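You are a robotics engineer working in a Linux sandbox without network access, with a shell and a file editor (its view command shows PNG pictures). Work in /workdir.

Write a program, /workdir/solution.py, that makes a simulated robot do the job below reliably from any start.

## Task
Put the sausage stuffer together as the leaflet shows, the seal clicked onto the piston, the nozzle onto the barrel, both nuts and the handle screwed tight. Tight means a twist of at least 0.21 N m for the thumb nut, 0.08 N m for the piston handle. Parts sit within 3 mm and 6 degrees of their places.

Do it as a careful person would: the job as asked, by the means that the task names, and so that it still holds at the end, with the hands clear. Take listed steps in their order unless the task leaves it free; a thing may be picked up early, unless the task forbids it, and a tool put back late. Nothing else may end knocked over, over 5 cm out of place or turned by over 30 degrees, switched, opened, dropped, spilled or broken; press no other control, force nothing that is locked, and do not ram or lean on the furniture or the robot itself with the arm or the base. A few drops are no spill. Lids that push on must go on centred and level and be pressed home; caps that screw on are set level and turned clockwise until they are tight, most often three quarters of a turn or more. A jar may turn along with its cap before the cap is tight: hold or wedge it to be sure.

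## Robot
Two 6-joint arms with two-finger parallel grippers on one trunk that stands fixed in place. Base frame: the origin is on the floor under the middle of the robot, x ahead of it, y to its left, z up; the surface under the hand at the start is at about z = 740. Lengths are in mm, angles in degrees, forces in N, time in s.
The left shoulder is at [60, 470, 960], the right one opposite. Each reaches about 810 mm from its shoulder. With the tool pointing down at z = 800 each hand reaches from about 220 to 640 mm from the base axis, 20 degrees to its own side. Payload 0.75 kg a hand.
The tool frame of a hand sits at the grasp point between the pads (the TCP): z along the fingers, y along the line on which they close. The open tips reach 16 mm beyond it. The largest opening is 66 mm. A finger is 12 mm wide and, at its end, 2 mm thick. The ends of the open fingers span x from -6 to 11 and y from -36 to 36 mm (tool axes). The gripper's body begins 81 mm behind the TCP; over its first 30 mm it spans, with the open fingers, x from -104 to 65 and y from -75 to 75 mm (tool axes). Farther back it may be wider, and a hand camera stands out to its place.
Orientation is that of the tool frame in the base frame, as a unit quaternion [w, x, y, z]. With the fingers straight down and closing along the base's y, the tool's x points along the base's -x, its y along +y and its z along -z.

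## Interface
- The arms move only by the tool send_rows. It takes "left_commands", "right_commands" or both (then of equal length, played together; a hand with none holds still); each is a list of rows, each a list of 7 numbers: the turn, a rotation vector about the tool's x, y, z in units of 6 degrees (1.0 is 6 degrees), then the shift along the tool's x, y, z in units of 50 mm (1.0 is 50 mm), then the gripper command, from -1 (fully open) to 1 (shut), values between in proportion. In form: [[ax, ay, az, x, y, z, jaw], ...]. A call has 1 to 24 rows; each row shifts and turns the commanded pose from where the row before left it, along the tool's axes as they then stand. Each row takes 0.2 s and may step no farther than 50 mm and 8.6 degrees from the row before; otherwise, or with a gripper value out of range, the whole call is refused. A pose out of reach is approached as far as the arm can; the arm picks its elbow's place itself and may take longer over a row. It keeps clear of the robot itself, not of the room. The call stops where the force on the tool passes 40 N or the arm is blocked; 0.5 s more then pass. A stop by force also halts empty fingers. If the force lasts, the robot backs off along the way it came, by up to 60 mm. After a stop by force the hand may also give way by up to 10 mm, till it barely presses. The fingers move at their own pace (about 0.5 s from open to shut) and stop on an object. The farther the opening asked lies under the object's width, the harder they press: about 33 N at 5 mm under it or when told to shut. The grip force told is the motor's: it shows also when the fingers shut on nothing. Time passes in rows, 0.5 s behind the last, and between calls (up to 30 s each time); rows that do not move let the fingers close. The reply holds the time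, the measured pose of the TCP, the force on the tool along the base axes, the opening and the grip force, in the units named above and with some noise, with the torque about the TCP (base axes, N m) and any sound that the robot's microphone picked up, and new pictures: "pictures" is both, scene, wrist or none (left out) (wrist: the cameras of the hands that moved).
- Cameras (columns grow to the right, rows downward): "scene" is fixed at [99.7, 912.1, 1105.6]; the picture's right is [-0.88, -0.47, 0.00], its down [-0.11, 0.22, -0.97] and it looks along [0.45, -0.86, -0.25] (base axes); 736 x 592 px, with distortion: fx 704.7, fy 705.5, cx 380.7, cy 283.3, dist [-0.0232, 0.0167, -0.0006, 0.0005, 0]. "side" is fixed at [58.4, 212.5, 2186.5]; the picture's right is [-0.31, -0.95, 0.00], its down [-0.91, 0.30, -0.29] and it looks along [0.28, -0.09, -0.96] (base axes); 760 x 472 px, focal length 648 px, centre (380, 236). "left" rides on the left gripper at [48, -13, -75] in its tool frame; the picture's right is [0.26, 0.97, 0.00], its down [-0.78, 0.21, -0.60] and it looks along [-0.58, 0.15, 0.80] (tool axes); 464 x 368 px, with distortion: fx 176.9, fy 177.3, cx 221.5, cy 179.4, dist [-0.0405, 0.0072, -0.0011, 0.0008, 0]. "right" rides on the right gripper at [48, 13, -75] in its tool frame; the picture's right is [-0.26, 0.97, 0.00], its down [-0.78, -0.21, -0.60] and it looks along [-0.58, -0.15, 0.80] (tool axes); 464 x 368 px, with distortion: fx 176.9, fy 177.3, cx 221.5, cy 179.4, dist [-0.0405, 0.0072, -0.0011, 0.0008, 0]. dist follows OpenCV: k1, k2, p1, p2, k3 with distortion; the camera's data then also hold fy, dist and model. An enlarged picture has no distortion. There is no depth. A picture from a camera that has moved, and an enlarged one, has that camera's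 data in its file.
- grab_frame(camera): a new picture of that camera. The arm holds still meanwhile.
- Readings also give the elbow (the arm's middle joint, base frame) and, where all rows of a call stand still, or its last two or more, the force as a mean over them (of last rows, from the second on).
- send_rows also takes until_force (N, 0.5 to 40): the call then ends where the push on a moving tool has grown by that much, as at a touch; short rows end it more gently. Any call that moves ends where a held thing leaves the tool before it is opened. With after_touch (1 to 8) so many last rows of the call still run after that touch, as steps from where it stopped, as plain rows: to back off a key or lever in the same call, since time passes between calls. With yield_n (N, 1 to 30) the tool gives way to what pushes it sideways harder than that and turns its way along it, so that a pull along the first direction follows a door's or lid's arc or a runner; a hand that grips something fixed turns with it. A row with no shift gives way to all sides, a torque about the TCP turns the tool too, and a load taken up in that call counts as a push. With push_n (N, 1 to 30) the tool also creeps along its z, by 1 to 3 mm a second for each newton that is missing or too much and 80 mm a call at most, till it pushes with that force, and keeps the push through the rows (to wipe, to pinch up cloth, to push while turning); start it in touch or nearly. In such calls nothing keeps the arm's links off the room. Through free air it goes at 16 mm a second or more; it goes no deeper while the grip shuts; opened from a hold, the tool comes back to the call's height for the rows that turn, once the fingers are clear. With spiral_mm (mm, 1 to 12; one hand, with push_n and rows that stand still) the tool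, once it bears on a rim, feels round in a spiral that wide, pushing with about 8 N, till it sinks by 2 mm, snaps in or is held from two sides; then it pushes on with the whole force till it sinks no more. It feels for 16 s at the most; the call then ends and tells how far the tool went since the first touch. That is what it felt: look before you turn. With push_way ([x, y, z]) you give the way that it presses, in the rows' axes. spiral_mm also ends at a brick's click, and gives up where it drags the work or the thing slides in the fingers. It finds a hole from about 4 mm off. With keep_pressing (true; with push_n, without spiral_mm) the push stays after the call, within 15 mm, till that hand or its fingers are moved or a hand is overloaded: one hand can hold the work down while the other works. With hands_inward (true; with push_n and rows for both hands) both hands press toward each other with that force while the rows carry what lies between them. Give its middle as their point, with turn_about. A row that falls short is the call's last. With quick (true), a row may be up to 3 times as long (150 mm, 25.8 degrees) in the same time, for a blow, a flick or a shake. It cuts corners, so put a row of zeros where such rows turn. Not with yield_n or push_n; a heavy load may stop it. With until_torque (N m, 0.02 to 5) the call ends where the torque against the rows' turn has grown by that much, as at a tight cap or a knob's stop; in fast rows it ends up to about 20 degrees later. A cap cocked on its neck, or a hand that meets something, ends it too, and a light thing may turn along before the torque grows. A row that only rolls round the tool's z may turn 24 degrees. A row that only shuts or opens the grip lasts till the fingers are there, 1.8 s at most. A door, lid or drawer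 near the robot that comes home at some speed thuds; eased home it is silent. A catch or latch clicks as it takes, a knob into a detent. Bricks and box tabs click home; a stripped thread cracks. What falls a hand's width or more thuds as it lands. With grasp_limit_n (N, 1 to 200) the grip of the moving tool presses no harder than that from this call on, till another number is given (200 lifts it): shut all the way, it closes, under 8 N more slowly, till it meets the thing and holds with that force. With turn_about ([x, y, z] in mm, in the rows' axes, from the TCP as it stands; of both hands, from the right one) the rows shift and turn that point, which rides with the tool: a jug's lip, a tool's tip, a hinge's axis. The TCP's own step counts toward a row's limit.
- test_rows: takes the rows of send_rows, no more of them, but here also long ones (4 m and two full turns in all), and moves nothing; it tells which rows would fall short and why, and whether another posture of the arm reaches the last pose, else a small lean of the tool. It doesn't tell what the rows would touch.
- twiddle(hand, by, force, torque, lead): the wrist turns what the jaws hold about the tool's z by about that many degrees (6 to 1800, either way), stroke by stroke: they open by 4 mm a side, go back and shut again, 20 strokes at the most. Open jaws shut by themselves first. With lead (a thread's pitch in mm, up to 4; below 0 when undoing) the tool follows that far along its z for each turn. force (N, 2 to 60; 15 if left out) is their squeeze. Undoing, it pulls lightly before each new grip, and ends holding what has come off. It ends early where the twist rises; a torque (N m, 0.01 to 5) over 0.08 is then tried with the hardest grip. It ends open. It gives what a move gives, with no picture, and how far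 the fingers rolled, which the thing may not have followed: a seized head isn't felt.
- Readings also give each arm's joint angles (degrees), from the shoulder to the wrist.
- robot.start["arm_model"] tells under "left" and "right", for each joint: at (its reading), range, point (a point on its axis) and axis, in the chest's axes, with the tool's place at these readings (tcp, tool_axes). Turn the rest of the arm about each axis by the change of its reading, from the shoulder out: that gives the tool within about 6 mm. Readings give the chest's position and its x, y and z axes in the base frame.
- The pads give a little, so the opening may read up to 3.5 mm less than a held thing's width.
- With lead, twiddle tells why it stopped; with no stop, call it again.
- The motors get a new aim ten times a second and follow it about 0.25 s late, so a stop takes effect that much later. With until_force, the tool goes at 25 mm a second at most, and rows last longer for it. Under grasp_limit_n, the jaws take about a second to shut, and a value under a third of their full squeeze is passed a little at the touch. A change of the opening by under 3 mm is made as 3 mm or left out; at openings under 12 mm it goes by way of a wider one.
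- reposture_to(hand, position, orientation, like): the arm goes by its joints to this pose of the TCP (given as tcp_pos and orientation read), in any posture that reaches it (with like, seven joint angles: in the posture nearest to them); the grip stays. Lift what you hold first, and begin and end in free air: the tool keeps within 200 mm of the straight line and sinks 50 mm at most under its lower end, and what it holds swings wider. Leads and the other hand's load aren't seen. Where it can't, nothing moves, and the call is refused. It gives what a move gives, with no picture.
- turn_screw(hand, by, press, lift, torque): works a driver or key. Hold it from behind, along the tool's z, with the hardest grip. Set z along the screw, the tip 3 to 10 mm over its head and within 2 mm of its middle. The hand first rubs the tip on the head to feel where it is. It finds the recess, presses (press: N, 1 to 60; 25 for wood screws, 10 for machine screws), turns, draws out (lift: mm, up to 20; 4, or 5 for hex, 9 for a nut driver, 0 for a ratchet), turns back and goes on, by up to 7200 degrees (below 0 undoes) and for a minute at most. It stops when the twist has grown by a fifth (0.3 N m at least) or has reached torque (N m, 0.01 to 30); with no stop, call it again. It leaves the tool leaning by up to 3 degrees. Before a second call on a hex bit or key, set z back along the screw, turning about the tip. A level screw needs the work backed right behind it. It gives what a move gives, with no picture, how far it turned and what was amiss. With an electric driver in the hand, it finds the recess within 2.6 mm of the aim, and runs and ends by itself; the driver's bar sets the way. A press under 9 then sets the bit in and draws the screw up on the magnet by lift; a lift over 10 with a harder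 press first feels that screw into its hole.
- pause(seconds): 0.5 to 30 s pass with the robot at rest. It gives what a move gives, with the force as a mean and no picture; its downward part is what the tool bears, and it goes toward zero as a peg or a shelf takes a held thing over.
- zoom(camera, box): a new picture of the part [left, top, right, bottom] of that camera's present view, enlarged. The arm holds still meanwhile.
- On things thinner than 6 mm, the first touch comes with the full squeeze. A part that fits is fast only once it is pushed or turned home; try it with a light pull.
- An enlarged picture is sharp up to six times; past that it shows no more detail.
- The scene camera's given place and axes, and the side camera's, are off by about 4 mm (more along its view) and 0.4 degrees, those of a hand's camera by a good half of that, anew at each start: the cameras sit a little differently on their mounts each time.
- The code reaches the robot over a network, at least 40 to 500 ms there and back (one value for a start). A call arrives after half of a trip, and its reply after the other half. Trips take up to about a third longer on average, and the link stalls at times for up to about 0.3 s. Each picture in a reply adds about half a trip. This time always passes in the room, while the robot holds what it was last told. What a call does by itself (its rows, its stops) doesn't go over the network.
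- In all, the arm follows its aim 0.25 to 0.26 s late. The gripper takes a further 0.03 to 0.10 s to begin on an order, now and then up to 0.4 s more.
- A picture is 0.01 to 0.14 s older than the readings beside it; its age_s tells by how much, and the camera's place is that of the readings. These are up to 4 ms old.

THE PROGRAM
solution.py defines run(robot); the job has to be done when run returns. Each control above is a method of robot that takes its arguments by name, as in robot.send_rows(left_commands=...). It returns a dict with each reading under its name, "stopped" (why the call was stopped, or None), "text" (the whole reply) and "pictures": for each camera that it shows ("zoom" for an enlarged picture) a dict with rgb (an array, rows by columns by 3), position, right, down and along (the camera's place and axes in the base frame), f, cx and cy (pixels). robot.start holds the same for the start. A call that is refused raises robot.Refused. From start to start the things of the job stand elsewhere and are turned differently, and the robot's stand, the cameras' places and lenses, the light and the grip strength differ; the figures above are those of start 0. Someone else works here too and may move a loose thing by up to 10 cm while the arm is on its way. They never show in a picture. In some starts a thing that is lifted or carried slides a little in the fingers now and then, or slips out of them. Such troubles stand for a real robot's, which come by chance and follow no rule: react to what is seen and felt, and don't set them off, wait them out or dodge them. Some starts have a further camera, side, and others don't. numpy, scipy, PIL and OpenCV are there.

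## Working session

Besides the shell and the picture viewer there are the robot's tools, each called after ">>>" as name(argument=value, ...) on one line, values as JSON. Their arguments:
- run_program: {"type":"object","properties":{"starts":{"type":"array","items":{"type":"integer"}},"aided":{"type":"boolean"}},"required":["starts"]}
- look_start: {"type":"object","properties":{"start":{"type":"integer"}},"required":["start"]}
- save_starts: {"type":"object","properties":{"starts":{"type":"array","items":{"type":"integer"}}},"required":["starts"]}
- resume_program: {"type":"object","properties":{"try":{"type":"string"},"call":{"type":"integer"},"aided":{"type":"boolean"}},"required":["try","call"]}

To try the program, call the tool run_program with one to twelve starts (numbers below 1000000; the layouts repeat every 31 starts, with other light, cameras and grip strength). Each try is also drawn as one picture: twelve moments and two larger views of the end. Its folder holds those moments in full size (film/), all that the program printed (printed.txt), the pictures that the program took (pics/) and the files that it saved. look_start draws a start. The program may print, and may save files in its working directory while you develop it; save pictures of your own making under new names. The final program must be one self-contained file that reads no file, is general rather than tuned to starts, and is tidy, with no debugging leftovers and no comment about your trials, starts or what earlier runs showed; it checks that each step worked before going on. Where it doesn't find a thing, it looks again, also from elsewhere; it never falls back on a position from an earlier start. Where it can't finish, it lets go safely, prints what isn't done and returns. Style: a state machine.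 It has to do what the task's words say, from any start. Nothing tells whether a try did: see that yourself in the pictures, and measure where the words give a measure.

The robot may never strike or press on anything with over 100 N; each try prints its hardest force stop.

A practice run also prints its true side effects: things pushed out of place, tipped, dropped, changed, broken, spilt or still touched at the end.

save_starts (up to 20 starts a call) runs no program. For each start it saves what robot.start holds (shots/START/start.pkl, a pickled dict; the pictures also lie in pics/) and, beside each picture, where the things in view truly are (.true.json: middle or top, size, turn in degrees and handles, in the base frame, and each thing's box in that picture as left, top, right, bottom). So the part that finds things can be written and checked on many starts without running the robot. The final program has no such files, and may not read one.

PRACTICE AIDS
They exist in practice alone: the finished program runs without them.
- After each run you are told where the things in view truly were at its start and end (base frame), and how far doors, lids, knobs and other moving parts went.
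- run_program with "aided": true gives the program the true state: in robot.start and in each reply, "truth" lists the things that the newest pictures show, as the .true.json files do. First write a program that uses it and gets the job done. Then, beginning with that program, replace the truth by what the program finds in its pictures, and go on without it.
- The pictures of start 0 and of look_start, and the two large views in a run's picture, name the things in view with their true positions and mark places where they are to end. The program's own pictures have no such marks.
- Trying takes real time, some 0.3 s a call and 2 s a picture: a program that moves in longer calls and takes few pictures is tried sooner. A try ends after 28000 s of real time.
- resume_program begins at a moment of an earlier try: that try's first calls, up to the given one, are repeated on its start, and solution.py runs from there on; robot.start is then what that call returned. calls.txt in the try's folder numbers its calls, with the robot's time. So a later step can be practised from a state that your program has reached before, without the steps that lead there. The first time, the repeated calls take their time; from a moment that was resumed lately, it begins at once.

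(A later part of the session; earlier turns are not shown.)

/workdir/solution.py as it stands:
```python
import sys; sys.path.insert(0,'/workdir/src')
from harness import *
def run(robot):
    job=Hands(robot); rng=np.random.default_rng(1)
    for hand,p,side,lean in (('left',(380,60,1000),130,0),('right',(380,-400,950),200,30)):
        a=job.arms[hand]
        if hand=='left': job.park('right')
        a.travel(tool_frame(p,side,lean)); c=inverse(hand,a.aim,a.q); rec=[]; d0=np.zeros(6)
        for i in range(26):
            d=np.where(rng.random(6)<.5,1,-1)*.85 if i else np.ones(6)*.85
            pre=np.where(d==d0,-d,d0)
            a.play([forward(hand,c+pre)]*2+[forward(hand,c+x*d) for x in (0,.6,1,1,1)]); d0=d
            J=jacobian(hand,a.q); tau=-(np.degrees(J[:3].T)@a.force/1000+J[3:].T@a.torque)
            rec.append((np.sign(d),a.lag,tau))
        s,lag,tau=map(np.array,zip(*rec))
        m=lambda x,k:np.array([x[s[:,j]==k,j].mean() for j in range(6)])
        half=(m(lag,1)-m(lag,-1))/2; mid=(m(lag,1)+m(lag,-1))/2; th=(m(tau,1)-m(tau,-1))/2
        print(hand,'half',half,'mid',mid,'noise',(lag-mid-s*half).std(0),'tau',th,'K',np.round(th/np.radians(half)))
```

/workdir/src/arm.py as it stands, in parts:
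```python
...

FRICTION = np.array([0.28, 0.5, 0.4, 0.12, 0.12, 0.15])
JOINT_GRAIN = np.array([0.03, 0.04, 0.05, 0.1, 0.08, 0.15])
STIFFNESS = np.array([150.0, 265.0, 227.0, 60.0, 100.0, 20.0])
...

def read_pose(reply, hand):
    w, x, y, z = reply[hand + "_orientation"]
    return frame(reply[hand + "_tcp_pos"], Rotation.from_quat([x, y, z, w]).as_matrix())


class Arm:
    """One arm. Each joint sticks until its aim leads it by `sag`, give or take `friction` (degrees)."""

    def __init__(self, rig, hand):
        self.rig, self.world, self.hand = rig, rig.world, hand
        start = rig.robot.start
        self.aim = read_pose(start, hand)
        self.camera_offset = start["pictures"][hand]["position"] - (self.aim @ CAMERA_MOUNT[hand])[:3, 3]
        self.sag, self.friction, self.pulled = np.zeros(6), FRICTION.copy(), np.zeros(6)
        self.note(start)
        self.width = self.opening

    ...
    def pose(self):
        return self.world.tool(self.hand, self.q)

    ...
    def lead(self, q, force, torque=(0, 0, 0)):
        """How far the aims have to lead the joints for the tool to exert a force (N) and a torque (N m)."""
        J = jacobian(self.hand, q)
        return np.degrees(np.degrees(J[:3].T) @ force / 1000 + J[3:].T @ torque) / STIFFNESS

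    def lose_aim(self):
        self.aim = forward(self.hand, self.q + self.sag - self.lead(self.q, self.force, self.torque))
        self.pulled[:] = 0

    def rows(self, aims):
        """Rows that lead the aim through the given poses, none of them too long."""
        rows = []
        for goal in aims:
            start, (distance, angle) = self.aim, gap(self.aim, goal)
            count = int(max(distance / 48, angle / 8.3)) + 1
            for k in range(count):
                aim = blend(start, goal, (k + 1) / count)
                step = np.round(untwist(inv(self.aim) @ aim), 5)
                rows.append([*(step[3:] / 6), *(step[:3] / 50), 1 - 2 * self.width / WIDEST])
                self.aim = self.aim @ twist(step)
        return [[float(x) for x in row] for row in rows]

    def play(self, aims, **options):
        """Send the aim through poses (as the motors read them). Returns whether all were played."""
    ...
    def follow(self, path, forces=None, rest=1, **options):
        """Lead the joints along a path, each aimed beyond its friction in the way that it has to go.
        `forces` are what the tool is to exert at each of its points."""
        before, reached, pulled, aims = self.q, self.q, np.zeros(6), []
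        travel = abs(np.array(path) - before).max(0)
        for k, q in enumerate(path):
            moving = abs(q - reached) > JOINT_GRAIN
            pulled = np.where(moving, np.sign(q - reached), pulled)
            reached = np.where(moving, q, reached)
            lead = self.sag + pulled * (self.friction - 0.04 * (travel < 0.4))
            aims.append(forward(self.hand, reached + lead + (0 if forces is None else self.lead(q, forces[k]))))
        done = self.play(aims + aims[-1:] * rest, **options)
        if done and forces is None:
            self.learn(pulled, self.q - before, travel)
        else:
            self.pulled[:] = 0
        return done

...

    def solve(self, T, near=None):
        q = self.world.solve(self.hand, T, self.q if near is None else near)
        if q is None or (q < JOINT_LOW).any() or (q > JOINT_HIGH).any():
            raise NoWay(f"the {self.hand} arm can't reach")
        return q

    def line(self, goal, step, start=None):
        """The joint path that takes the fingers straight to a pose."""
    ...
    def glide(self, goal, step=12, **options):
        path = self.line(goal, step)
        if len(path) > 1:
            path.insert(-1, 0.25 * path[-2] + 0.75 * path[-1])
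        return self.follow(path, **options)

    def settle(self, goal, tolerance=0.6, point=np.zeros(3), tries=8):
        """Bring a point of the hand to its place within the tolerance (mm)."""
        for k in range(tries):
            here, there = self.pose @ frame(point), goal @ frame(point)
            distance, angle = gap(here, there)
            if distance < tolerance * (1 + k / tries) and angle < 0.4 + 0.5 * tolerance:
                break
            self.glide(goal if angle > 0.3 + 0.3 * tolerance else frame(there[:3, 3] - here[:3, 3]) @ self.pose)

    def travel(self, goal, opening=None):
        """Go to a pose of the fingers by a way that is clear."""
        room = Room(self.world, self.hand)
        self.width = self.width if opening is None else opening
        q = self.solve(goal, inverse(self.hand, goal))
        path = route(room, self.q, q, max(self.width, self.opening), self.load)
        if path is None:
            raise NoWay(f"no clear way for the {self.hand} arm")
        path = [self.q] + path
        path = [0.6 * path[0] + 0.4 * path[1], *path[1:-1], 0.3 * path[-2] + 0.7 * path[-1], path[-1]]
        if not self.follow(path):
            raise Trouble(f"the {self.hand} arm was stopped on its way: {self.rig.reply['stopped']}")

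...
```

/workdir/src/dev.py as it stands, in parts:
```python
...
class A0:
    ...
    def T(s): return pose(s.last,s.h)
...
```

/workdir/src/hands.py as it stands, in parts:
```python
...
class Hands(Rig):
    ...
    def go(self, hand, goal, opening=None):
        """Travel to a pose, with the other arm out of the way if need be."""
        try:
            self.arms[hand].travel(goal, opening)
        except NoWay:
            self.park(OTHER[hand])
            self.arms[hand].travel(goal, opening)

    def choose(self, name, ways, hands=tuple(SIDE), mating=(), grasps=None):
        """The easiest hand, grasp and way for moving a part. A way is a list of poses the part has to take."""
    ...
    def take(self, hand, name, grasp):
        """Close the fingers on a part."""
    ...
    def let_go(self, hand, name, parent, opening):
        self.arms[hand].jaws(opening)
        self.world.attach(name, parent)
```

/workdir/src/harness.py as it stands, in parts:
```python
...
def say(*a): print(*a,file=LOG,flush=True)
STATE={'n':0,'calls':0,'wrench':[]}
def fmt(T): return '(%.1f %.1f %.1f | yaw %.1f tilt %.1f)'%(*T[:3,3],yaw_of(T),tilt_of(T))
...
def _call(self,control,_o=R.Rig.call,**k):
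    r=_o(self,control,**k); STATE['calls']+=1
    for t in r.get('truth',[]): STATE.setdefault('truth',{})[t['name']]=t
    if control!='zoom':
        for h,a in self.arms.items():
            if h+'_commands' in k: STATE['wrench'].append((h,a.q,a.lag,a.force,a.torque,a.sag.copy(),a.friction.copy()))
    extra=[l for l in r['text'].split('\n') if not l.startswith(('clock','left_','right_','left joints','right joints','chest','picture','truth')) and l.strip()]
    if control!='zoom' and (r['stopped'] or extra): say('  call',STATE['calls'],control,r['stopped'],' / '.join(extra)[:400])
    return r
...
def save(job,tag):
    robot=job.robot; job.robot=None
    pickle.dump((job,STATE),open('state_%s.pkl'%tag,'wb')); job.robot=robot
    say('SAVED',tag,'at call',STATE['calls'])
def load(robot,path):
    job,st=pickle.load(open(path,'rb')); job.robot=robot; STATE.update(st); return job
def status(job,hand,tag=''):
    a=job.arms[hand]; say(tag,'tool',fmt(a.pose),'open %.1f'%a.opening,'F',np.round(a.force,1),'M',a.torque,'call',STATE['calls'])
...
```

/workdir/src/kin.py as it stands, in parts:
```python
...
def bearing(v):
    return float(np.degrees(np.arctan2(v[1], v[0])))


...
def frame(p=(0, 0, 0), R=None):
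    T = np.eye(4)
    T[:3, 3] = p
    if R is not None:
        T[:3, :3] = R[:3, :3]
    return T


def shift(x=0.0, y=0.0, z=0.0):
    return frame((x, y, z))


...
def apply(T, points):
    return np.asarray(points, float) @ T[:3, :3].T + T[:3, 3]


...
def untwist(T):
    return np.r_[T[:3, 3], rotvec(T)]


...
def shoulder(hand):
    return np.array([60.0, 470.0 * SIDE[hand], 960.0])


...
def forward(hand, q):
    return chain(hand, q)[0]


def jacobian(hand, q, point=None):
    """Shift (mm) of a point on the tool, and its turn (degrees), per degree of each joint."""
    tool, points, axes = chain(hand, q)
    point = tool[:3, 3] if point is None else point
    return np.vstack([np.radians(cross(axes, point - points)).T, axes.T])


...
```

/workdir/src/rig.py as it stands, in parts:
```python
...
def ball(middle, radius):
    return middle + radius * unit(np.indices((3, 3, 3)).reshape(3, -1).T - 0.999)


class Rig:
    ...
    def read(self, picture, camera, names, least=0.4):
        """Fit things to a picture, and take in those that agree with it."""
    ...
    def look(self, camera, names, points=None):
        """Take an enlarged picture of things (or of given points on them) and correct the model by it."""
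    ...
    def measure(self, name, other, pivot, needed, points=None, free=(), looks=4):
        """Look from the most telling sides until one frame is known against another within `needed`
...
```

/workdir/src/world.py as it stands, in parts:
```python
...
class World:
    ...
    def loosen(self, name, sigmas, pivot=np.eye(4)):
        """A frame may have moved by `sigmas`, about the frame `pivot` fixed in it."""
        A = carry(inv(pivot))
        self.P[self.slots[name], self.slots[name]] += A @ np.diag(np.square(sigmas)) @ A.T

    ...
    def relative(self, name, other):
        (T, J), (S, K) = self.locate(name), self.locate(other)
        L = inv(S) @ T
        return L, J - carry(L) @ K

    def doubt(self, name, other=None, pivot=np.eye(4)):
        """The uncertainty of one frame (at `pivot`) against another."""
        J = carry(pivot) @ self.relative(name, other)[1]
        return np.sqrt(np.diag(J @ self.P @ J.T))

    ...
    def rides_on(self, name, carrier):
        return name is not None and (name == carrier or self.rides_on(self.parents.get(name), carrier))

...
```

>>> run_program(starts=[2,17,25])

```text
start 2: the program ran to its end; ended at 119 s after 55 calls; force stops 0; side effects: none; picture: runs/017_start2/film.png
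truly, at the start (base frame, mm): stuffer base middle [434.0, -30.0, 826.0], turned -78.0 degrees; stuffer barrel middle [403.0, 366.0, 799.0], turned -91.0 degrees; stuffer piston middle [404.0, -450.0, 836.0], turned -90.0 degrees; guide bridge middle [304.0, -389.0, 751.0], turned -90.0 degrees; sausage nozzle middle [278.0, 234.0, 764.0], turned -91.0 degrees; piston seal middle [386.0, -308.0, 750.0], turned -141.0 degrees; thumb nut middle [235.0, 353.0, 754.0], turned -106.0 degrees; thumb nut middle [245.0, -439.0, 754.0], turned -101.0 degrees; piston handle middle [299.0, -187.0, 755.0], turned -100.0 degrees; parts tray middle [319.0, -389.0, 745.0], turned -90.0 degrees; parts tray middle [338.0, 308.0, 752.0], turned -91.0 degrees; oregano shaker middle [595.0, -301.0, 786.0], turned -90.0 degrees; checked napkin middle [661.0, -99.0, 764.0], its own corners [[566.0, -113.0, 741.0], [617.0, -16.0, 740.0], [700.0, -29.0, 741.0], [688.0, -230.0, 743.0]], 24% lying open; fennel shaker middle [595.0, -377.0, 786.0], turned -90.0 degrees
truly, at the end (base frame, mm): stuffer base middle [434.0, -30.0, 826.0], turned -78.0 degrees; stuffer barrel middle [403.0, 366.0, 799.0], turned -91.0 degrees; stuffer piston middle [404.0, -450.0, 836.0], turned -90.0 degrees; guide bridge middle [304.0, -389.0, 751.0], turned -90.0 degrees; sausage nozzle middle [278.0, 234.0, 764.0], turned -91.0 degrees; piston seal middle [386.0, -308.0, 750.0], turned -141.0 degrees; thumb nut middle [235.0, 353.0, 754.0], turned -106.0 degrees; thumb nut middle [245.0, -439.0, 754.0], turned -101.0 degrees; piston handle middle [299.0, -187.0, 755.0], turned -100.0 degrees; parts tray middle [319.0, -389.0, 745.0], turned -90.0 degrees; fennel shaker middle [595.0, -377.0, 786.0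], turned -90.0 degrees; parmesan shaker middle [595.0, -453.0, 786.0], turned -90.0 degrees; oregano shaker middle [595.0, -301.0, 786.0], turned -90.0 degrees; parts tray middle [595.0, -415.0, 745.0], turned -90.0 degrees; chili shaker middle [595.0, -529.0, 786.0], turned -90.0 degrees; parts tray middle [338.0, 308.0, 752.0], turned -91.0 degrees
left half [0.29 0.73 0.33 0.1  0.08 0.22] mid [ 0.01 -0.54  0.27 -0.16 -0.24 -0.06] noise [0.09 0.15 0.28 0.13 0.22 0.11] tau [0.05 0.05 0.59 0.02 0.11 0.02] K [ 10.   4. 101.   9.  74.   6.]
right half [0.31 0.37 0.46 0.17 0.14 0.09] mid [ 0.14  0.02 -0.43 -1.47  0.18  1.  ] noise [0.15 0.15 0.12 0.32 0.16 0.42] tau [0.07 0.17 0.53 0.01 0.14 0.02] K [13. 26. 65.  4. 57. 14.]

start 17: the program ran to its end; ended at 112 s after 55 calls; force stops 0; side effects: none; picture: runs/017_start17/film.png
truly, at the start (base frame, mm): stuffer base middle [425.0, 28.0, 826.0], turned 62.0 degrees; stuffer barrel middle [437.0, 392.0, 799.0], turned -92.0 degrees; stuffer piston middle [399.0, -386.0, 836.0], turned -83.0 degrees; guide bridge middle [323.0, -317.0, 751.0], turned -84.0 degrees; sausage nozzle middle [311.0, 261.0, 764.0], turned -92.0 degrees; piston seal middle [416.0, -247.0, 750.0], turned -84.0 degrees; thumb nut middle [227.0, 338.0, 754.0], turned -106.0 degrees; thumb nut middle [251.0, -350.0, 754.0], turned -133.0 degrees; piston handle middle [236.0, -219.0, 759.0], turned -105.0 degrees; parts tray middle [338.0, -316.0, 745.0], turned -84.0 degrees; oregano shaker middle [595.0, -251.0, 786.0], turned -90.0 degrees; fennel shaker middle [595.0, -327.0, 786.0], turned -90.0 degrees; checked napkin middle [661.0, -49.0, 764.0], its own corners [[566.0, -63.0, 741.0], [617.0, 35.0, 740.0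], [700.0, 21.0, 741.0], [688.0, -179.0, 743.0]], 24% lying open; parmesan shaker middle [595.0, -403.0, 786.0], turned -90.0 degrees; parts tray middle [595.0, -365.0, 745.0], turned -90.0 degrees; parts tray middle [372.0, 334.0, 752.0], turned -92.0 degrees
truly, at the end (base frame, mm): stuffer base middle [425.0, 28.0, 826.0], turned 62.0 degrees; stuffer barrel middle [437.0, 392.0, 799.0], turned -92.0 degrees; stuffer piston middle [399.0, -386.0, 836.0], turned -83.0 degrees; guide bridge middle [323.0, -317.0, 751.0], turned -84.0 degrees; sausage nozzle middle [311.0, 261.0, 764.0], turned -92.0 degrees; piston seal middle [416.0, -247.0, 750.0], turned -84.0 degrees; thumb nut middle [227.0, 338.0, 754.0], turned -106.0 degrees; thumb nut middle [251.0, -350.0, 754.0], turned -133.0 degrees; piston handle middle [236.0, -219.0, 759.0], turned -105.0 degrees; parts tray middle [338.0, -316.0, 745.0], turned -84.0 degrees; parmesan shaker middle [595.0, -403.0, 786.0], turned -90.0 degrees; fennel shaker middle [595.0, -327.0, 786.0], turned -90.0 degrees; chili shaker middle [595.0, -479.0, 786.0], turned -90.0 degrees; parts tray middle [595.0, -365.0, 745.0], turned -90.0 degrees; oregano shaker middle [595.0, -251.0, 786.0], turned -90.0 degrees; parts tray middle [372.0, 334.0, 752.0], turned -92.0 degrees
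left half [0.29 0.74 0.31 0.18 0.11 0.27] mid [-0.03 -0.73  0.45 -0.09 -0.33 -0.09] noise [0.11 0.24 0.38 0.13 0.31 0.17] tau [0.05 0.03 0.57 0.02 0.09 0.03] K [ 11.   3. 106.   6.  47.   5.]
right half [0.29 0.36 0.46 0.03 0.16 0.16] mid [ 0.06  0.24 -0.54 -1.26  0.18  0.81] noise [0.13 0.18 0.14 0.29 0.18 0.34] tau [0.1  0.12 0.53 0.01 0.13 0.01] K [20. 19. 66. 21. 47.  2.]

start 25: the program crashed; ended at 0 s after 1 calls; force stops 0; side effects: none; picture: runs/017_start25/film.png
truly, at the start (base frame, mm): stuffer base middle [364.0, -71.0, 826.0], turned -173.0 degrees; stuffer barrel middle [417.0, 270.0, 799.0], turned -87.0 degrees; stuffer piston middle [428.0, -506.0, 836.0], turned -116.0 degrees; guide bridge middle [330.0, -412.0, 751.0], turned -90.0 degrees; sausage nozzle middle [302.0, 130.0, 764.0], turned -87.0 degrees; piston seal middle [409.0, -374.0, 750.0], turned 62.0 degrees; thumb nut middle [310.0, 325.0, 754.0], turned 68.0 degrees; thumb nut middle [301.0, -261.0, 751.0], turned 48.0 degrees; piston handle middle [283.0, -478.0, 759.0], turned -86.0 degrees; parts tray middle [356.0, 208.0, 752.0], turned -87.0 degrees; parts tray middle [345.0, -412.0, 745.0], turned -90.0 degrees; oregano shaker middle [595.0, -351.0, 786.0], turned -90.0 degrees; fennel shaker middle [595.0, -427.0, 786.0], turned -90.0 degrees; parmesan shaker middle [595.0, -503.0, 786.0], turned -90.0 degrees; parts tray middle [595.0, -465.0, 745.0], turned -90.0 degrees; checked napkin middle [661.0, -149.0, 764.0], its own corners [[566.0, -163.0, 741.0], [617.0, -66.0, 740.0], [700.0, -79.0, 741.0], [688.0, -280.0, 743.0]], 24% lying open
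truly, at the end (base frame, mm): stuffer base middle [364.0, -71.0, 826.0], turned -173.0 degrees; stuffer barrel middle [417.0, 270.0, 799.0], turned -87.0 degrees; stuffer piston middle [428.0, -506.0, 836.0], turned -116.0 degrees; guide bridge middle [330.0, -412.0, 751.0], turned -90.0 degrees; sausage nozzle middle [302.0, 130.0, 764.0], turned -87.0 degrees; piston seal middle [409.0, -374.0, 750.0], turned 62.0 degrees; thumb nut middle [310.0, 325.0, 754.0], turned 68.0 degrees; thumb nut middle [301.0, -261.0, 751.0], turned 48.0 degrees; piston handle middle [283.0, -478.0, 759.0], turned -86.0 degrees; parts tray middle [356.0, 208.0, 752.0], turned -87.0 degrees; parts tray middle [345.0, -412.0, 745.0], turned -90.0 degrees; oregano shaker middle [595.0, -351.0, 786.0], turned -90.0 degrees; fennel shaker middle [595.0, -427.0, 786.0], turned -90.0 degrees; parmesan shaker middle [595.0, -503.0, 786.0], turned -90.0 degrees; parts tray middle [595.0, -465.0, 745.0], turned -90.0 degrees; checked napkin middle [661.0, -149.0, 764.0], its own corners [[566.0, -163.0, 741.0], [617.0, -66.0, 740.0], [700.0, -79.0, 741.0], [688.0, -280.0, 743.0]], 24% lying open
Traceback (most recent call last):
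  File "solution.py", line 7, in run
    if hand=='left': job.park('right')
                     ~~~~~~~~^^^^^^^^^
  File "/workdir/src/hands.py", line 14, in park
    self.arms[hand].travel(home)
    ~~~~~~~~~~~~~~~~~~~~~~^^^^^^
  File "/workdir/src/arm.py", line 171, in travel
    if not self.follow(path):
           ~~~~~~~~~~~^^^^^^
  File "/workdir/src/arm.py", line 109, in follow
    done = self.play(aims + aims[-1:] * rest, **options)
  File "/workdir/src/arm.py", line 90, in play
    reply = self.rig.call("send_rows", **{self.hand + "_commands": rows[k:k + 24]}, **options)
  File "/workdir/src/harness.py", line 28, in _call
    r=_o(self,control,**k); STATE['calls']+=1
  File "/workdir/src/rig.py", line 33, in call
    self.reply = getattr(self.robot, control)(**arguments)
                 ~~~~~~~~~~~~~~~~~~~~~~~~~~~~^^^^^^^^^^^^^
Refused: -1.003030303030303 is not a number from -1 to 1
```

```bash
cd /workdir; sed -i 's/        self.width = self.opening$/        self.width = WIDEST/' src/arm.py
sed -i "s|        s,lag,tau=map(np.array,zip(\*rec))|        s,lag,tau=map(np.array,zip(*rec)); pickle.dump((a.q,s,lag,tau),open(hand+'.pkl','wb'))|" solution.py
```

```text
(no output)
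```

>>> run_program(starts=[25])

```text
start 25: the program ran to its end; ended at 122 s after 55 calls; force stops 0; side effects: none; picture: runs/018_start25/film.png
truly, at the start (base frame, mm): stuffer base middle [364.0, -71.0, 826.0], turned -173.0 degrees; stuffer barrel middle [417.0, 270.0, 799.0], turned -87.0 degrees; stuffer piston middle [428.0, -506.0, 836.0], turned -116.0 degrees; guide bridge middle [330.0, -412.0, 751.0], turned -90.0 degrees; sausage nozzle middle [302.0, 130.0, 764.0], turned -87.0 degrees; piston seal middle [409.0, -374.0, 750.0], turned 62.0 degrees; thumb nut middle [310.0, 325.0, 754.0], turned 68.0 degrees; thumb nut middle [301.0, -261.0, 751.0], turned 48.0 degrees; piston handle middle [283.0, -478.0, 759.0], turned -86.0 degrees; parts tray middle [356.0, 208.0, 752.0], turned -87.0 degrees; parts tray middle [345.0, -412.0, 745.0], turned -90.0 degrees; oregano shaker middle [595.0, -351.0, 786.0], turned -90.0 degrees; fennel shaker middle [595.0, -427.0, 786.0], turned -90.0 degrees; parmesan shaker middle [595.0, -503.0, 786.0], turned -90.0 degrees; parts tray middle [595.0, -465.0, 745.0], turned -90.0 degrees; checked napkin middle [661.0, -149.0, 764.0], its own corners [[566.0, -163.0, 741.0], [617.0, -66.0, 740.0], [700.0, -79.0, 741.0], [688.0, -280.0, 743.0]], 24% lying open
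truly, at the end (base frame, mm): stuffer base middle [364.0, -71.0, 826.0], turned -173.0 degrees; stuffer barrel middle [417.0, 270.0, 799.0], turned -87.0 degrees; stuffer piston middle [428.0, -506.0, 836.0], turned -116.0 degrees; guide bridge middle [330.0, -412.0, 751.0], turned -90.0 degrees; sausage nozzle middle [302.0, 130.0, 764.0], turned -87.0 degrees; piston seal middle [409.0, -374.0, 750.0], turned 62.0 degrees; thumb nut middle [310.0, 325.0, 754.0], turned 68.0 degrees; thumb nut middle [301.0, -261.0, 751.0], turned 48.0 degrees; piston handle middle [283.0, -478.0, 759.0], turned -86.0 degrees; parts tray middle [345.0, -412.0, 745.0], turned -90.0 degrees; fennel shaker middle [595.0, -427.0, 786.0], turned -90.0 degrees; oregano shaker middle [595.0, -351.0, 786.0], turned -90.0 degrees; parts tray middle [356.0, 208.0, 752.0], turned -87.0 degrees; parmesan shaker middle [595.0, -503.0, 786.0], turned -90.0 degrees; parts tray middle [595.0, -465.0, 745.0], turned -90.0 degrees; chili shaker middle [595.0, -579.0, 786.0], turned -90.0 degrees
left half [0.35 0.74 0.34 0.12 0.11 0.25] mid [-0.01 -0.31  0.04 -0.1  -0.07 -0.06] noise [0.09 0.21 0.39 0.12 0.23 0.15] tau [0.07 0.03 0.61 0.01 0.17 0.02] K [ 12.   2. 104.   7.  86.   6.]
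right half [0.29 0.35 0.32 0.1  0.21 0.2 ] mid [-0.01  0.13 -0.2  -0.52  0.05  0.19] noise [0.19 0.17 0.2  0.26 0.21 0.36] tau [ 0.05  0.13  0.44 -0.01  0.1   0.02] K [10. 21. 79. -7. 28.  7.]
```

```bash
cd /workdir; python - <<'EOF'
import pickle,numpy as np
np.set_printoptions(suppress=True,linewidth=200,precision=2)
for h in('left','right'):
    q,s,lag,tau=pickle.load(open(f'runs/018_start25/{h}.pkl','rb')); print(h,q)
    A=np.c_[s,np.ones(len(s)),np.linspace(-1,1,len(s))]
    c=np.linalg.lstsq(A,lag,rcond=None)[0]; print(c.T); r=lag-A@c; print(r.std(0)); print(np.round(r.T*100).astype(int))
    c=np.linalg.lstsq(A,tau,rcond=None)[0]; print(c.T,(tau-A@c).std(0))
EOF
```

```text
left [51.26 36.   48.66 -0.62 95.39  2.42]
[[ 0.32 -0.01  0.02 -0.03  0.01 -0.01 -0.   -0.08]
 [-0.01  0.71 -0.01  0.09  0.02 -0.01 -0.33 -0.07]
 [-0.06 -0.01  0.38 -0.26  0.01 -0.01  0.1   0.13]
 [-0.02 -0.03 -0.    0.12  0.01  0.03 -0.11  0.  ]
 [ 0.04  0.04 -0.02  0.13  0.07 -0.02 -0.1  -0.02]
 [-0.01  0.01 -0.01 -0.01  0.06  0.26 -0.06 -0.08]]
[0.08 0.18 0.29 0.11 0.18 0.14]
[[  6   4  -8  -9   8  -1   4   3  -8   0  -4  -5  -3  -3 -12   6   2   9  20   7  -1   3  -5   3 -17   0]
 [ -2 -16   0 -12  10   5   2   3  -2  -5  -2 -15   5   8   4  24  43  29  14  -9 -45 -45 -10  -1  14   6]
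 [ 14  26   1  21  27 -37 -14 -10 -19  15  -1  23 -19 -18  10 -32 -59 -56 -10  42  49  48 -13  26 -32  19]
 [ -6   0  21   4  -9  -2 -23 -16   8  10  -4   2  13  20   5  -8  -3   6 -11  -1   4 -14   1  -8  16  -3]
 [-15 -12   0  -4 -19   2   5  20  24 -16  -2  -4  10   6 -13  21  37  27  16  -8 -48 -14   3 -17  16 -17]
 [-14  -5   3  12  13 -14  28   2 -17   5   8 -18  -8   7 -22   8  10   4  20  -4 -19   7  -4 -19  -4  23]]
[[ 0.06  0.02 -0.02 -0.02  0.04  0.01 -0.01 -0.03]
 [ 0.02  0.06  0.37 -0.03  0.01 -0.06 -0.09  0.14]
 [ 0.06 -0.38  0.58  0.    0.05 -0.11 -0.03  0.19]
 [ 0.02  0.01 -0.    0.01  0.01  0.01 -0.   -0.01]
 [ 0.04 -0.43  0.38  0.02  0.05 -0.07  0.02  0.11]
 [-0.   -0.    0.   -0.    0.    0.02  0.    0.  ]] [0.1  0.15 0.18 0.04 0.11 0.02]
right [  8.37 -19.56 137.29   9.98  33.61 -17.84]
[[ 0.29  0.05 -0.04 -0.    0.    0.01 -0.    0.08]
 [-0.04  0.37  0.02 -0.    0.03  0.06  0.11  0.1 ]
 [ 0.04  0.01  0.35 -0.04 -0.03 -0.   -0.21 -0.11]
 [ 0.02 -0.08 -0.03  0.03  0.04 -0.02 -0.53 -0.17]
 [-0.    0.    0.04  0.06  0.19 -0.07  0.07  0.11]
 [ 0.03  0.14  0.02  0.04 -0.07  0.18  0.21  0.24]]
[0.17 0.12 0.18 0.23 0.19 0.31]
[[ 12 -24  15  12 -28   0   1   9  -2 -22  28  20 -10  -4  16  -4 -46  -3  12   6  12  35  -7 -10  -5 -11]
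 [ 16   3 -18  -4  -6  -6   2   4  -8   5   5  22   5 -16  -2  -7  12 -24  28  -1   5  -7 -14   1 -16  20]
 [-46  22  -3 -12  -2  20  13   7  23  14 -10 -10  -2  13  -1  -3 -23  18 -17 -11 -15  28  25 -19   6 -13]
 [-16  18  -8 -23  34   6   6   2   1  20 -59 -14   4 -11   6  32  48   4   0 -30 -10 -43  28 -15  10  11]
 [ 35  -9  11  15  23 -24 -21 -21 -25 -32  11 -10   1  -6  11   5  30  10   3   7  12 -32 -13  28   8 -13]
 [  1 -10  23  24 -46   2 -22   9  -6 -37  65  24  -5  13 -10 -24 -71 -11  24  33  35  65 -27 -17  -2 -31]]
[[ 0.05  0.    0.03 -0.02 -0.02  0.02 -0.01 -0.01]
 [-0.01  0.11  0.21  0.   -0.03 -0.01 -0.06 -0.02]
 [-0.   -0.1   0.49 -0.   -0.06  0.   -0.06 -0.01]
 [ 0.01  0.   -0.01 -0.02 -0.    0.04 -0.01 -0.02]
 [ 0.   -0.1   0.21 -0.01  0.    0.02 -0.02 -0.01]
 [ 0.   -0.    0.01 -0.01 -0.    0.02 -0.01 -0.01]] [0.07 0.05 0.08 0.03 0.04 0.02]
```

```bash
cd /workdir; python - <<'EOF'
s=open('src/arm.py').read()
s=s.replace('FRICTION = np.array([0.28, 0.5, 0.4, 0.12, 0.12, 0.15])\n','')
s=s.replace('''def read_pose''','''def friction(q):
    """How far each aim has to lead its joint before it slides; the shoulder's grows with the reach."""
    reach = 306 * math.sin(math.radians(q[1] + 11)) + 300 * math.sin(math.radians(q[1] + q[2]))
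    return np.array([0.3, 0.16 + 0.00105 * reach, 0.36, 0.1, 0.12, 0.22])


def read_pose''',1)
s=s.replace('self.sag, self.friction, self.pulled = np.zeros(6), FRICTION.copy(), np.zeros(6)','self.sag = np.zeros(6)')
s=s.replace('give or take `friction` (degrees)','give or take its friction (degrees)')
s=s.replace('''        self.pulled[:] = 0

    def rows''','''
    def rows''')
a=s.index('            lead = self.sag + pulled * (self.friction'); b=s.index('    def solve(self')
s=s[:a]+'''            lead = self.sag + pulled * friction(q) + (0 if forces is None else self.lead(q, forces[k]))
            aims.append(forward(self.hand, reached + lead))
        done = self.play(aims + aims[-1:] * rest, **options)
        if done and forces is None:
            error = self.lag - self.sag
            sliding = (pulled != 0) & ((travel > 0.8) | ((self.q - before) * pulled > 0.05) | (error * pulled > friction(q)))
            error -= np.where(sliding, pulled * friction(q), np.clip(error, -friction(q), friction(q)))
            self.sag += (0.9 if travel.max() > 4 else 0.5) * error
        return done

'''+s[b:]
a=s.index('    def settle(self'); b=s.index('    def travel(self')
s=s[:a]+'''    def settle(self, goal, tolerance=0.6, point=(0, 0, 0), loose=(0, 0, 0), tries=7):
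        """Bring a point of the hand to its place within the tolerance (mm); twice that along `loose`."""
        for k in range(tries):
            error = apply(goal, point) - apply(self.pose, point)
            axes = rz(bearing(goal[:3, 3] - shoulder(self.hand)))[:3, :3]
            judged = (error - 0.6 * (error @ loose) * np.array(loose)) @ axes
            if gap(self.pose, goal)[1] > 0.5 + 0.4 * tolerance:
                self.glide(goal)
            elif np.linalg.norm(judged) > tolerance * (1 + 0.6 * k / tries):
                self.glide(frame(axes @ np.where(abs(judged) > tolerance / 2, error @ axes, 0)) @ self.pose)
            else:
                break

    def push(self, goal, force=(0, 0, 0), step=4, rest=2, **options):
        """Go straight towards a pose that lies in touch with something, and press on by a force there."""
        path = self.line(goal, step)
        ramp = np.linspace(0, 1, int(np.linalg.norm(force) / 2.5) + 2)[1:]
        forces = [np.zeros(3)] * (len(path) - 1) + [share * np.array(force) for share in ramp]
        return self.follow(path + path[-1:] * (len(ramp) - 1), forces, rest, **options)

'''+s[b:]
open('src/arm.py','w').write(s)
s=open('src/harness.py').read()
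s=s.replace("""    if control!='zoom':
        for h,a in self.arms.items():
            if h+'_commands' in k: STATE['wrench'].append((h,a.q,a.lag,a.force,a.torque,a.sag.copy(),a.friction.copy()))
""","")
s+='''
def rel(job,name,other,tag=''):
    h=[h for h in SIDE if job.world.rides_on(name,h)]
    say(tag,name,'in',other,fmt(job.world.relative(name,other)[0]),'sd',np.round(job.world.doubt(name,other),1),'F',np.round(job.arms[h[0]].force,1) if h else '','call',STATE['calls'])
def inhand(job,hand,name,grasp): say('in hand',untwist(job.world.relative(name,hand)[0]@grasp.pose),job.world.doubt(name,hand),'open',job.arms[hand].opening)
'''
open('src/harness.py','w').write(s)
EOF
cat > solution.py <<'EOF'
import sys; sys.path.insert(0,'/workdir/src')
from harness import *
def run(robot):
    job=load(robot,'/workdir/runs/016_start24/state_barrel.pkl'); W=job.world
    seat=shift(COLLAR_X,0,OUTLET_Z); B=W.pose('barrel')
    t=time.time(); hand,grasp,way=job.choose('nozzle',[[B@shift(x)@seat@rx(r) for x in (0,35)] for r in range(-75,76,15)],mating=['base','barrel'])
    seat=inv(B)@way[0]; say('choose',time.time()-t,hand,grasp.pose,seat); a=job.arms[hand]
    job.take(hand,'nozzle',grasp); status(job,hand,'taken')
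    a.glide(shift(z=40)@a.pose); status(job,hand,'lifted')
    job.look(hand,['nozzle']); inhand(job,hand,'nozzle',grasp)
    def tool(x): return W.pose('barrel')@shift(x)@seat@inv(W.relative('nozzle',hand)[0])
    job.go(hand,tool(35))
    for x in (30,24):
        a.glide(tool(x)); 
        job.measure('nozzle','barrel',np.eye(4),(.6,.3,.3,9,.6,.6),ball(apply(W.pose('barrel'),(85,0,22)),55),free=[OTHER[hand]])
        rel(job,'nozzle','barrel')
    inhand(job,hand,'nozzle',grasp)
    d=-W.pose('barrel')[:3,0]
    for i in range(4):
        a.settle(tool(22),.5,W.relative('nozzle',hand)[0][:3,3],d,tries=1); rel(job,'nozzle','barrel','settle')
    save(job,'hover')
    for x,f in ((14,0),(7,0),(0,0),(0,5),(0,10),(0,15),(0,20)):
        a.push(tool(x),f*d); rel(job,'nozzle','barrel','push %d %d'%(x,f))
    a.push(a.pose)
    job.let_go(hand,'nozzle','barrel',40); a.glide(a.pose@shift(z=-45))
    W.loosen('nozzle',(5,1,1,1,1,1)); W.loosen('base',(5,5,.1,.1,.1,2)); job.look(hand,['base','barrel','nozzle']); job.look('scene',['base','barrel','nozzle']); rel(job,'nozzle','barrel'); rel(job,'barrel','base'); rel(job,'base',None)
    save(job,'nozzle')
EOF
```

```text
(no output)
```

>>> resume_program(try="016_start24", call=54)

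```text
start 24: the program ran to its end; ended at 151 s after 37 calls; force stops 0; side effects: none; picture: runs/019_start24/film.png
truly, at the start (base frame, mm): stuffer base middle [362.0, 10.0, 826.0], turned -52.0 degrees; stuffer barrel middle [433.0, 417.0, 799.0], turned -92.0 degrees; stuffer piston middle [427.0, -395.0, 836.0], turned -88.0 degrees; guide bridge middle [325.0, -338.0, 751.0], turned -88.0 degrees; sausage nozzle middle [307.0, 287.0, 764.0], turned -92.0 degrees; piston seal middle [423.0, -275.0, 750.0], turned -88.0 degrees; thumb nut middle [315.0, 447.0, 754.0], turned 81.0 degrees; thumb nut middle [410.0, -148.0, 750.0], turned 138.0 degrees; piston handle middle [227.0, -392.0, 759.0], turned -105.0 degrees; parts tray middle [368.0, 359.0, 752.0], turned -92.0 degrees; parts tray middle [340.0, -338.0, 745.0], turned -88.0 degrees; oregano shaker middle [595.0, -251.0, 786.0], turned -90.0 degrees
truly, at the end (base frame, mm): stuffer base middle [362.0, 10.0, 826.0], turned -52.0 degrees; stuffer barrel middle [349.0, 0.0, 814.0], turned -52.0 degrees; stuffer piston middle [427.0, -395.0, 836.0], turned -88.0 degrees; guide bridge middle [325.0, -338.0, 751.0], turned -88.0 degrees; sausage nozzle middle [275.0, -56.0, 781.0], turned -53.0 degrees; piston seal middle [423.0, -275.0, 750.0], turned -88.0 degrees; thumb nut middle [315.0, 448.0, 754.0], turned 81.0 degrees; thumb nut middle [410.0, -148.0, 750.0], turned 138.0 degrees; piston handle middle [227.0, -392.0, 759.0], turned -105.0 degrees; parts tray middle [340.0, -338.0, 745.0], turned -88.0 degrees; oregano shaker middle [595.0, -251.0, 786.0], turned -90.0 degrees; fennel shaker middle [595.0, -327.0, 786.0], turned -90.0 degrees; checked napkin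 middle [661.0, -49.0, 764.0], its own corners [[566.0, -63.0, 741.0], [617.0, 34.0, 740.0], [700.0, 21.0, 741.0], [688.0, -180.0, 743.0]], 24% lying open; parts tray middle [595.0, -365.0, 745.0], turned -90.0 degrees; parmesan shaker middle [595.0, -403.0, 786.0], turned -90.0 degrees; chili shaker middle [595.0, -479.0, 786.0], turned -90.0 degrees
```

```bash
cd /workdir; cat $(ls -d runs/* | tail -1)/log.txt
```

```text
choose 0.06167173385620117 left [[ 1.    0.    0.   44.95]
 [ 0.   -1.   -0.    0.  ]
 [ 0.    0.   -1.    5.  ]
 [ 0.    0.    0.    1.  ]] [[ 1.  0.  0. 55.]
 [ 0.  1.  0.  0.]
 [ 0.  0.  1. 22.]
 [ 0.  0.  0.  1.]]
  pic 22 left f=336: nozzle 1.16 n147 s0.8 [-0.3 -2.2 -0.5 -0.1 -0.2 -0.1]
  pic 23 left f=339: nozzle 1.16 n170 s0.6 [-0.1 -0.  -0.2 -0.1 -0.2  0. ]
taken tool (311.3 288.9 768.9 | yaw 177.8 tilt 179.6) open 16.7 F [-0.3  0.2  1.2] M [ 0.   -0.06  0.05] call 62
lifted tool (311.6 289.6 807.3 | yaw 177.8 tilt 179.4) open 16.7 F [-0.5 -0.4 -1.7] M [ 0.02 -0.01  0.01] call 63
  pic 24 left f=276: nozzle 1.01 n110 s1.1 [ 1.4 -0.2 -0.2 -0.3 -0.7  0.1]
in hand [-0.28  0.14 -0.43 -0.22  0.5  -0.17] [0.33 0.25 0.44 2.73 0.52 0.22] open 16.7
  pic 25 left f=306: barrel 0.64 n127 s1.2 [ 0.4 -1.2 -0.5 -0.1 -0.  -0.1]; nozzle 1.00 n50 s0.7 [ 0.   0.   0.  -0.1 -0.1 -0.1]
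  pic 26 right f=599: barrel 0.62 n172 s2.1 [ 1.5 -1.   1.4 -0.1 -0.1  0.1]; nozzle 0.84 n158 s1.9 [ 1.1  1.   1.1  0.1 -0.3  0. ]
 nozzle in barrel (83.2 2.5 21.9 | yaw 0.2 tilt 0.1) sd [0.3 0.3 0.2 2.2 0.2 0.3] F [ 1.3 -3.6 -1.2] call 73
  pic 27 scene f=4273: barrel 0.86 n151 s1.8 [ 1.   0.   0.4 -0.  -0.  -0.1]; nozzle 0.77 n253 s3.5 [ 4.   2.8  1.4  0.9  0.  -0.4]
 nozzle in barrel (79.8 0.4 20.8 | yaw -0.4 tilt 0.5) sd [0.3 0.2 0.2 1.6 0.2 0.2] F [ 1.1 -5.3 -0.8] call 75
in hand [-0.17  0.16 -0.62  0.61  0.71  0.02] [0.3  0.19 0.33 1.6  0.2  0.16] open 16.5
settle nozzle in barrel (78.0 0.4 21.4 | yaw -0.4 tilt 0.5) sd [0.3 0.2 0.2 1.6 0.2 0.2] F [ 1.1 -5.5 -1.7] call 76
settle nozzle in barrel (77.3 0.4 21.7 | yaw -0.3 tilt 0.6) sd [0.3 0.3 0.2 1.6 0.2 0.2] F [ 1.1 -3.5 -1.2] call 77
settle nozzle in barrel (77.2 0.0 25.0 | yaw -0.1 tilt 0.2) sd [0.3 0.3 0.3 1.6 0.2 0.2] F [-1.9  2.5  0.3] call 78
settle nozzle in barrel (77.0 -1.0 19.3 | yaw -0.1 tilt 0.4) sd [0.3 0.3 0.3 1.6 0.2 0.2] F [ 0.5 -1.5  0.6] call 79
SAVED hover at call 79
push 14 0 nozzle in barrel (69.1 0.3 22.6 | yaw 0.1 tilt 0.1) sd [0.4 0.3 0.3 1.6 0.2 0.2] F [ 1.5 -4.9 -1.3] call 80
push 7 0 nozzle in barrel (67.9 -0.9 22.6 | yaw -0.5 tilt 0.2) sd [0.4 0.4 0.3 1.6 0.2 0.2] F [ 0.8 -5.7 -1.9] call 81
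push 0 0 nozzle in barrel (67.1 -2.0 22.7 | yaw -1.1 tilt 0.7) sd [0.4 0.4 0.4 1.6 0.2 0.2] F [ 0.8 -8.4 -2.2] call 82
push 0 5 nozzle in barrel (65.9 -1.9 23.1 | yaw -1.2 tilt 0.5) sd [0.4 0.4 0.4 1.6 0.2 0.2] F [-4.8 -2.5  0. ] call 83
push 0 10 nozzle in barrel (60.5 -0.8 23.9 | yaw -0.6 tilt 0.3) sd [0.4 0.4 0.4 1.6 0.2 0.2] F [-6.6 -2.5 -1.3] call 84
push 0 15 nozzle in barrel (59.4 -0.9 22.1 | yaw -0.6 tilt 0.3) sd [0.4 0.4 0.4 1.6 0.2 0.2] F [-7.4 -7.8  1.6] call 85
push 0 20 nozzle in barrel (58.8 -1.7 21.9 | yaw -0.6 tilt 0.2) sd [0.4 0.4 0.4 1.6 0.2 0.3] F [-11.4  -5.8  -2.2] call 86
  pic 28 left f=167: base 0.56 n116 s0.4 [-0.1  0.4 -0.3 -0.  -0.   0.3]; barrel 0.69 n158 s0.7 [ 0.  -0.   0.2  0.1 -0.  -0.1]; nozzle 1.08 n75 s0.9 [-0.3  0.3  0.5 -0.1 -0.5 -0.6]
  pic 29 scene f=2438: base 0.75 n864 s1.3 [-2.  -1.5 -1.  -0.  -0.1  0.1]; barrel 0.65 n278 s1.5 [1.7 0.7 1.  0.  0.1 0.1]; nozzle 0.96 n168 s1.3 [ 2.4  1.4  0.9  0.2 -0.1 -0.2]
 nozzle in barrel (58.9 -1.3 22.2 | yaw -1.4 tilt 0.6) sd [0.5 0.4 0.3 1.8 0.2 0.3] F  call 91
 barrel in base (-0.1 1.0 14.9 | yaw -0.6 tilt 0.3) sd [0.2 0.2 0.2 0.1 0.1 0.2] F  call 91
 base in None (363.2 12.0 740.3 | yaw -141.2 tilt 0.1) sd [1.6 1.5 0.3 0.1 0.1 0.2] F  call 91
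SAVED nozzle at call 91
```

```bash
cd /workdir; cat > solution.py <<'EOF'
import sys; sys.path.insert(0,'/workdir/src')
from harness import *
def run(robot):
    job=load(robot,'/workdir/runs/019_start24/state_hover.pkl'); W=job.world
    seat=shift(COLLAR_X,0,OUTLET_Z); hand='left'; a=job.arms[hand]
    def tool(x): return W.pose('barrel')@shift(x)@seat@inv(W.relative('nozzle',hand)[0])
    d=-W.pose('barrel')[:3,0]
    for x,f in ((14,0),(0,0),(0,10),(0,20),(0,25),(0,30),(0,35),(0,40),(0,45)):
        a.push(tool(x),f*d,rest=3); rel(job,'nozzle','barrel','push %d %d'%(x,f)); 
        J=jacobian(hand,a.q); say('   along',a.force@d,'lag',a.lag-a.sag,'tau',-(np.degrees(J[:3].T)@a.force/1000+J[3:].T@a.torque))
    say(job.reply['text'])
    a.push(a.pose)
    job.let_go(hand,'nozzle','barrel',40); a.glide(a.pose@shift(z=-45))
    W.loosen('nozzle',(5,1,1,1,1,1)); W.loosen('base',(5,5,.1,.1,.1,2)); job.look(hand,['base','barrel','nozzle']); job.look('scene',['base','barrel','nozzle']); rel(job,'nozzle','barrel'); rel(job,'barrel','base'); rel(job,'base',None)
    job.look('scene',['nozzle'],ball(W.pose('nozzle')[:3,3],40))
    save(job,'nozzle')
    r=robot.grab_frame(camera='scene')
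    for t in r['truth']:
        if t['name'] in('stuffer base','stuffer barrel','sausage nozzle'): say(t)
EOF
```

```text
(no output)
```

>>> resume_program(try="019_start24", call=79, aided=true)

```text
start 24: the program ran to its end; ended at 171 s after 16 calls; force stops 0; side effects: none; picture: runs/020_start24/film.png
truly, at the start (base frame, mm): stuffer base middle [362.0, 10.0, 826.0], turned -52.0 degrees; stuffer barrel middle [433.0, 417.0, 799.0], turned -92.0 degrees; stuffer piston middle [427.0, -395.0, 836.0], turned -88.0 degrees; guide bridge middle [325.0, -338.0, 751.0], turned -88.0 degrees; sausage nozzle middle [307.0, 287.0, 764.0], turned -92.0 degrees; piston seal middle [423.0, -275.0, 750.0], turned -88.0 degrees; thumb nut middle [315.0, 447.0, 754.0], turned 81.0 degrees; thumb nut middle [410.0, -148.0, 750.0], turned 138.0 degrees; piston handle middle [227.0, -392.0, 759.0], turned -105.0 degrees; parts tray middle [368.0, 359.0, 752.0], turned -92.0 degrees; parts tray middle [340.0, -338.0, 745.0], turned -88.0 degrees; oregano shaker middle [595.0, -251.0, 786.0], turned -90.0 degrees
truly, at the end (base frame, mm): stuffer base middle [364.0, 12.0, 826.0], turned -52.0 degrees; stuffer barrel middle [351.0, 2.0, 814.0], turned -53.0 degrees; stuffer piston middle [427.0, -395.0, 836.0], turned -88.0 degrees; guide bridge middle [325.0, -338.0, 751.0], turned -88.0 degrees; sausage nozzle middle [323.0, 287.0, 764.0], turned -92.0 degrees; piston seal middle [423.0, -275.0, 750.0], turned -88.0 degrees; thumb nut middle [315.0, 448.0, 754.0], turned 81.0 degrees; thumb nut middle [410.0, -148.0, 750.0], turned 138.0 degrees; piston handle middle [227.0, -392.0, 759.0], turned -105.0 degrees; parts tray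 middle [340.0, -338.0, 745.0], turned -88.0 degrees; oregano shaker middle [595.0, -251.0, 786.0], turned -90.0 degrees; fennel shaker middle [595.0, -327.0, 786.0], turned -90.0 degrees; checked napkin middle [661.0, -49.0, 764.0], its own corners [[566.0, -63.0, 741.0], [617.0, 34.0, 740.0], [700.0, 21.0, 741.0], [688.0, -180.0, 743.0]], 24% lying open; parts tray middle [595.0, -365.0, 745.0], turned -90.0 degrees; parmesan shaker middle [595.0, -403.0, 786.0], turned -90.0 degrees; chili shaker middle [595.0, -479.0, 786.0], turned -90.0 degrees
```

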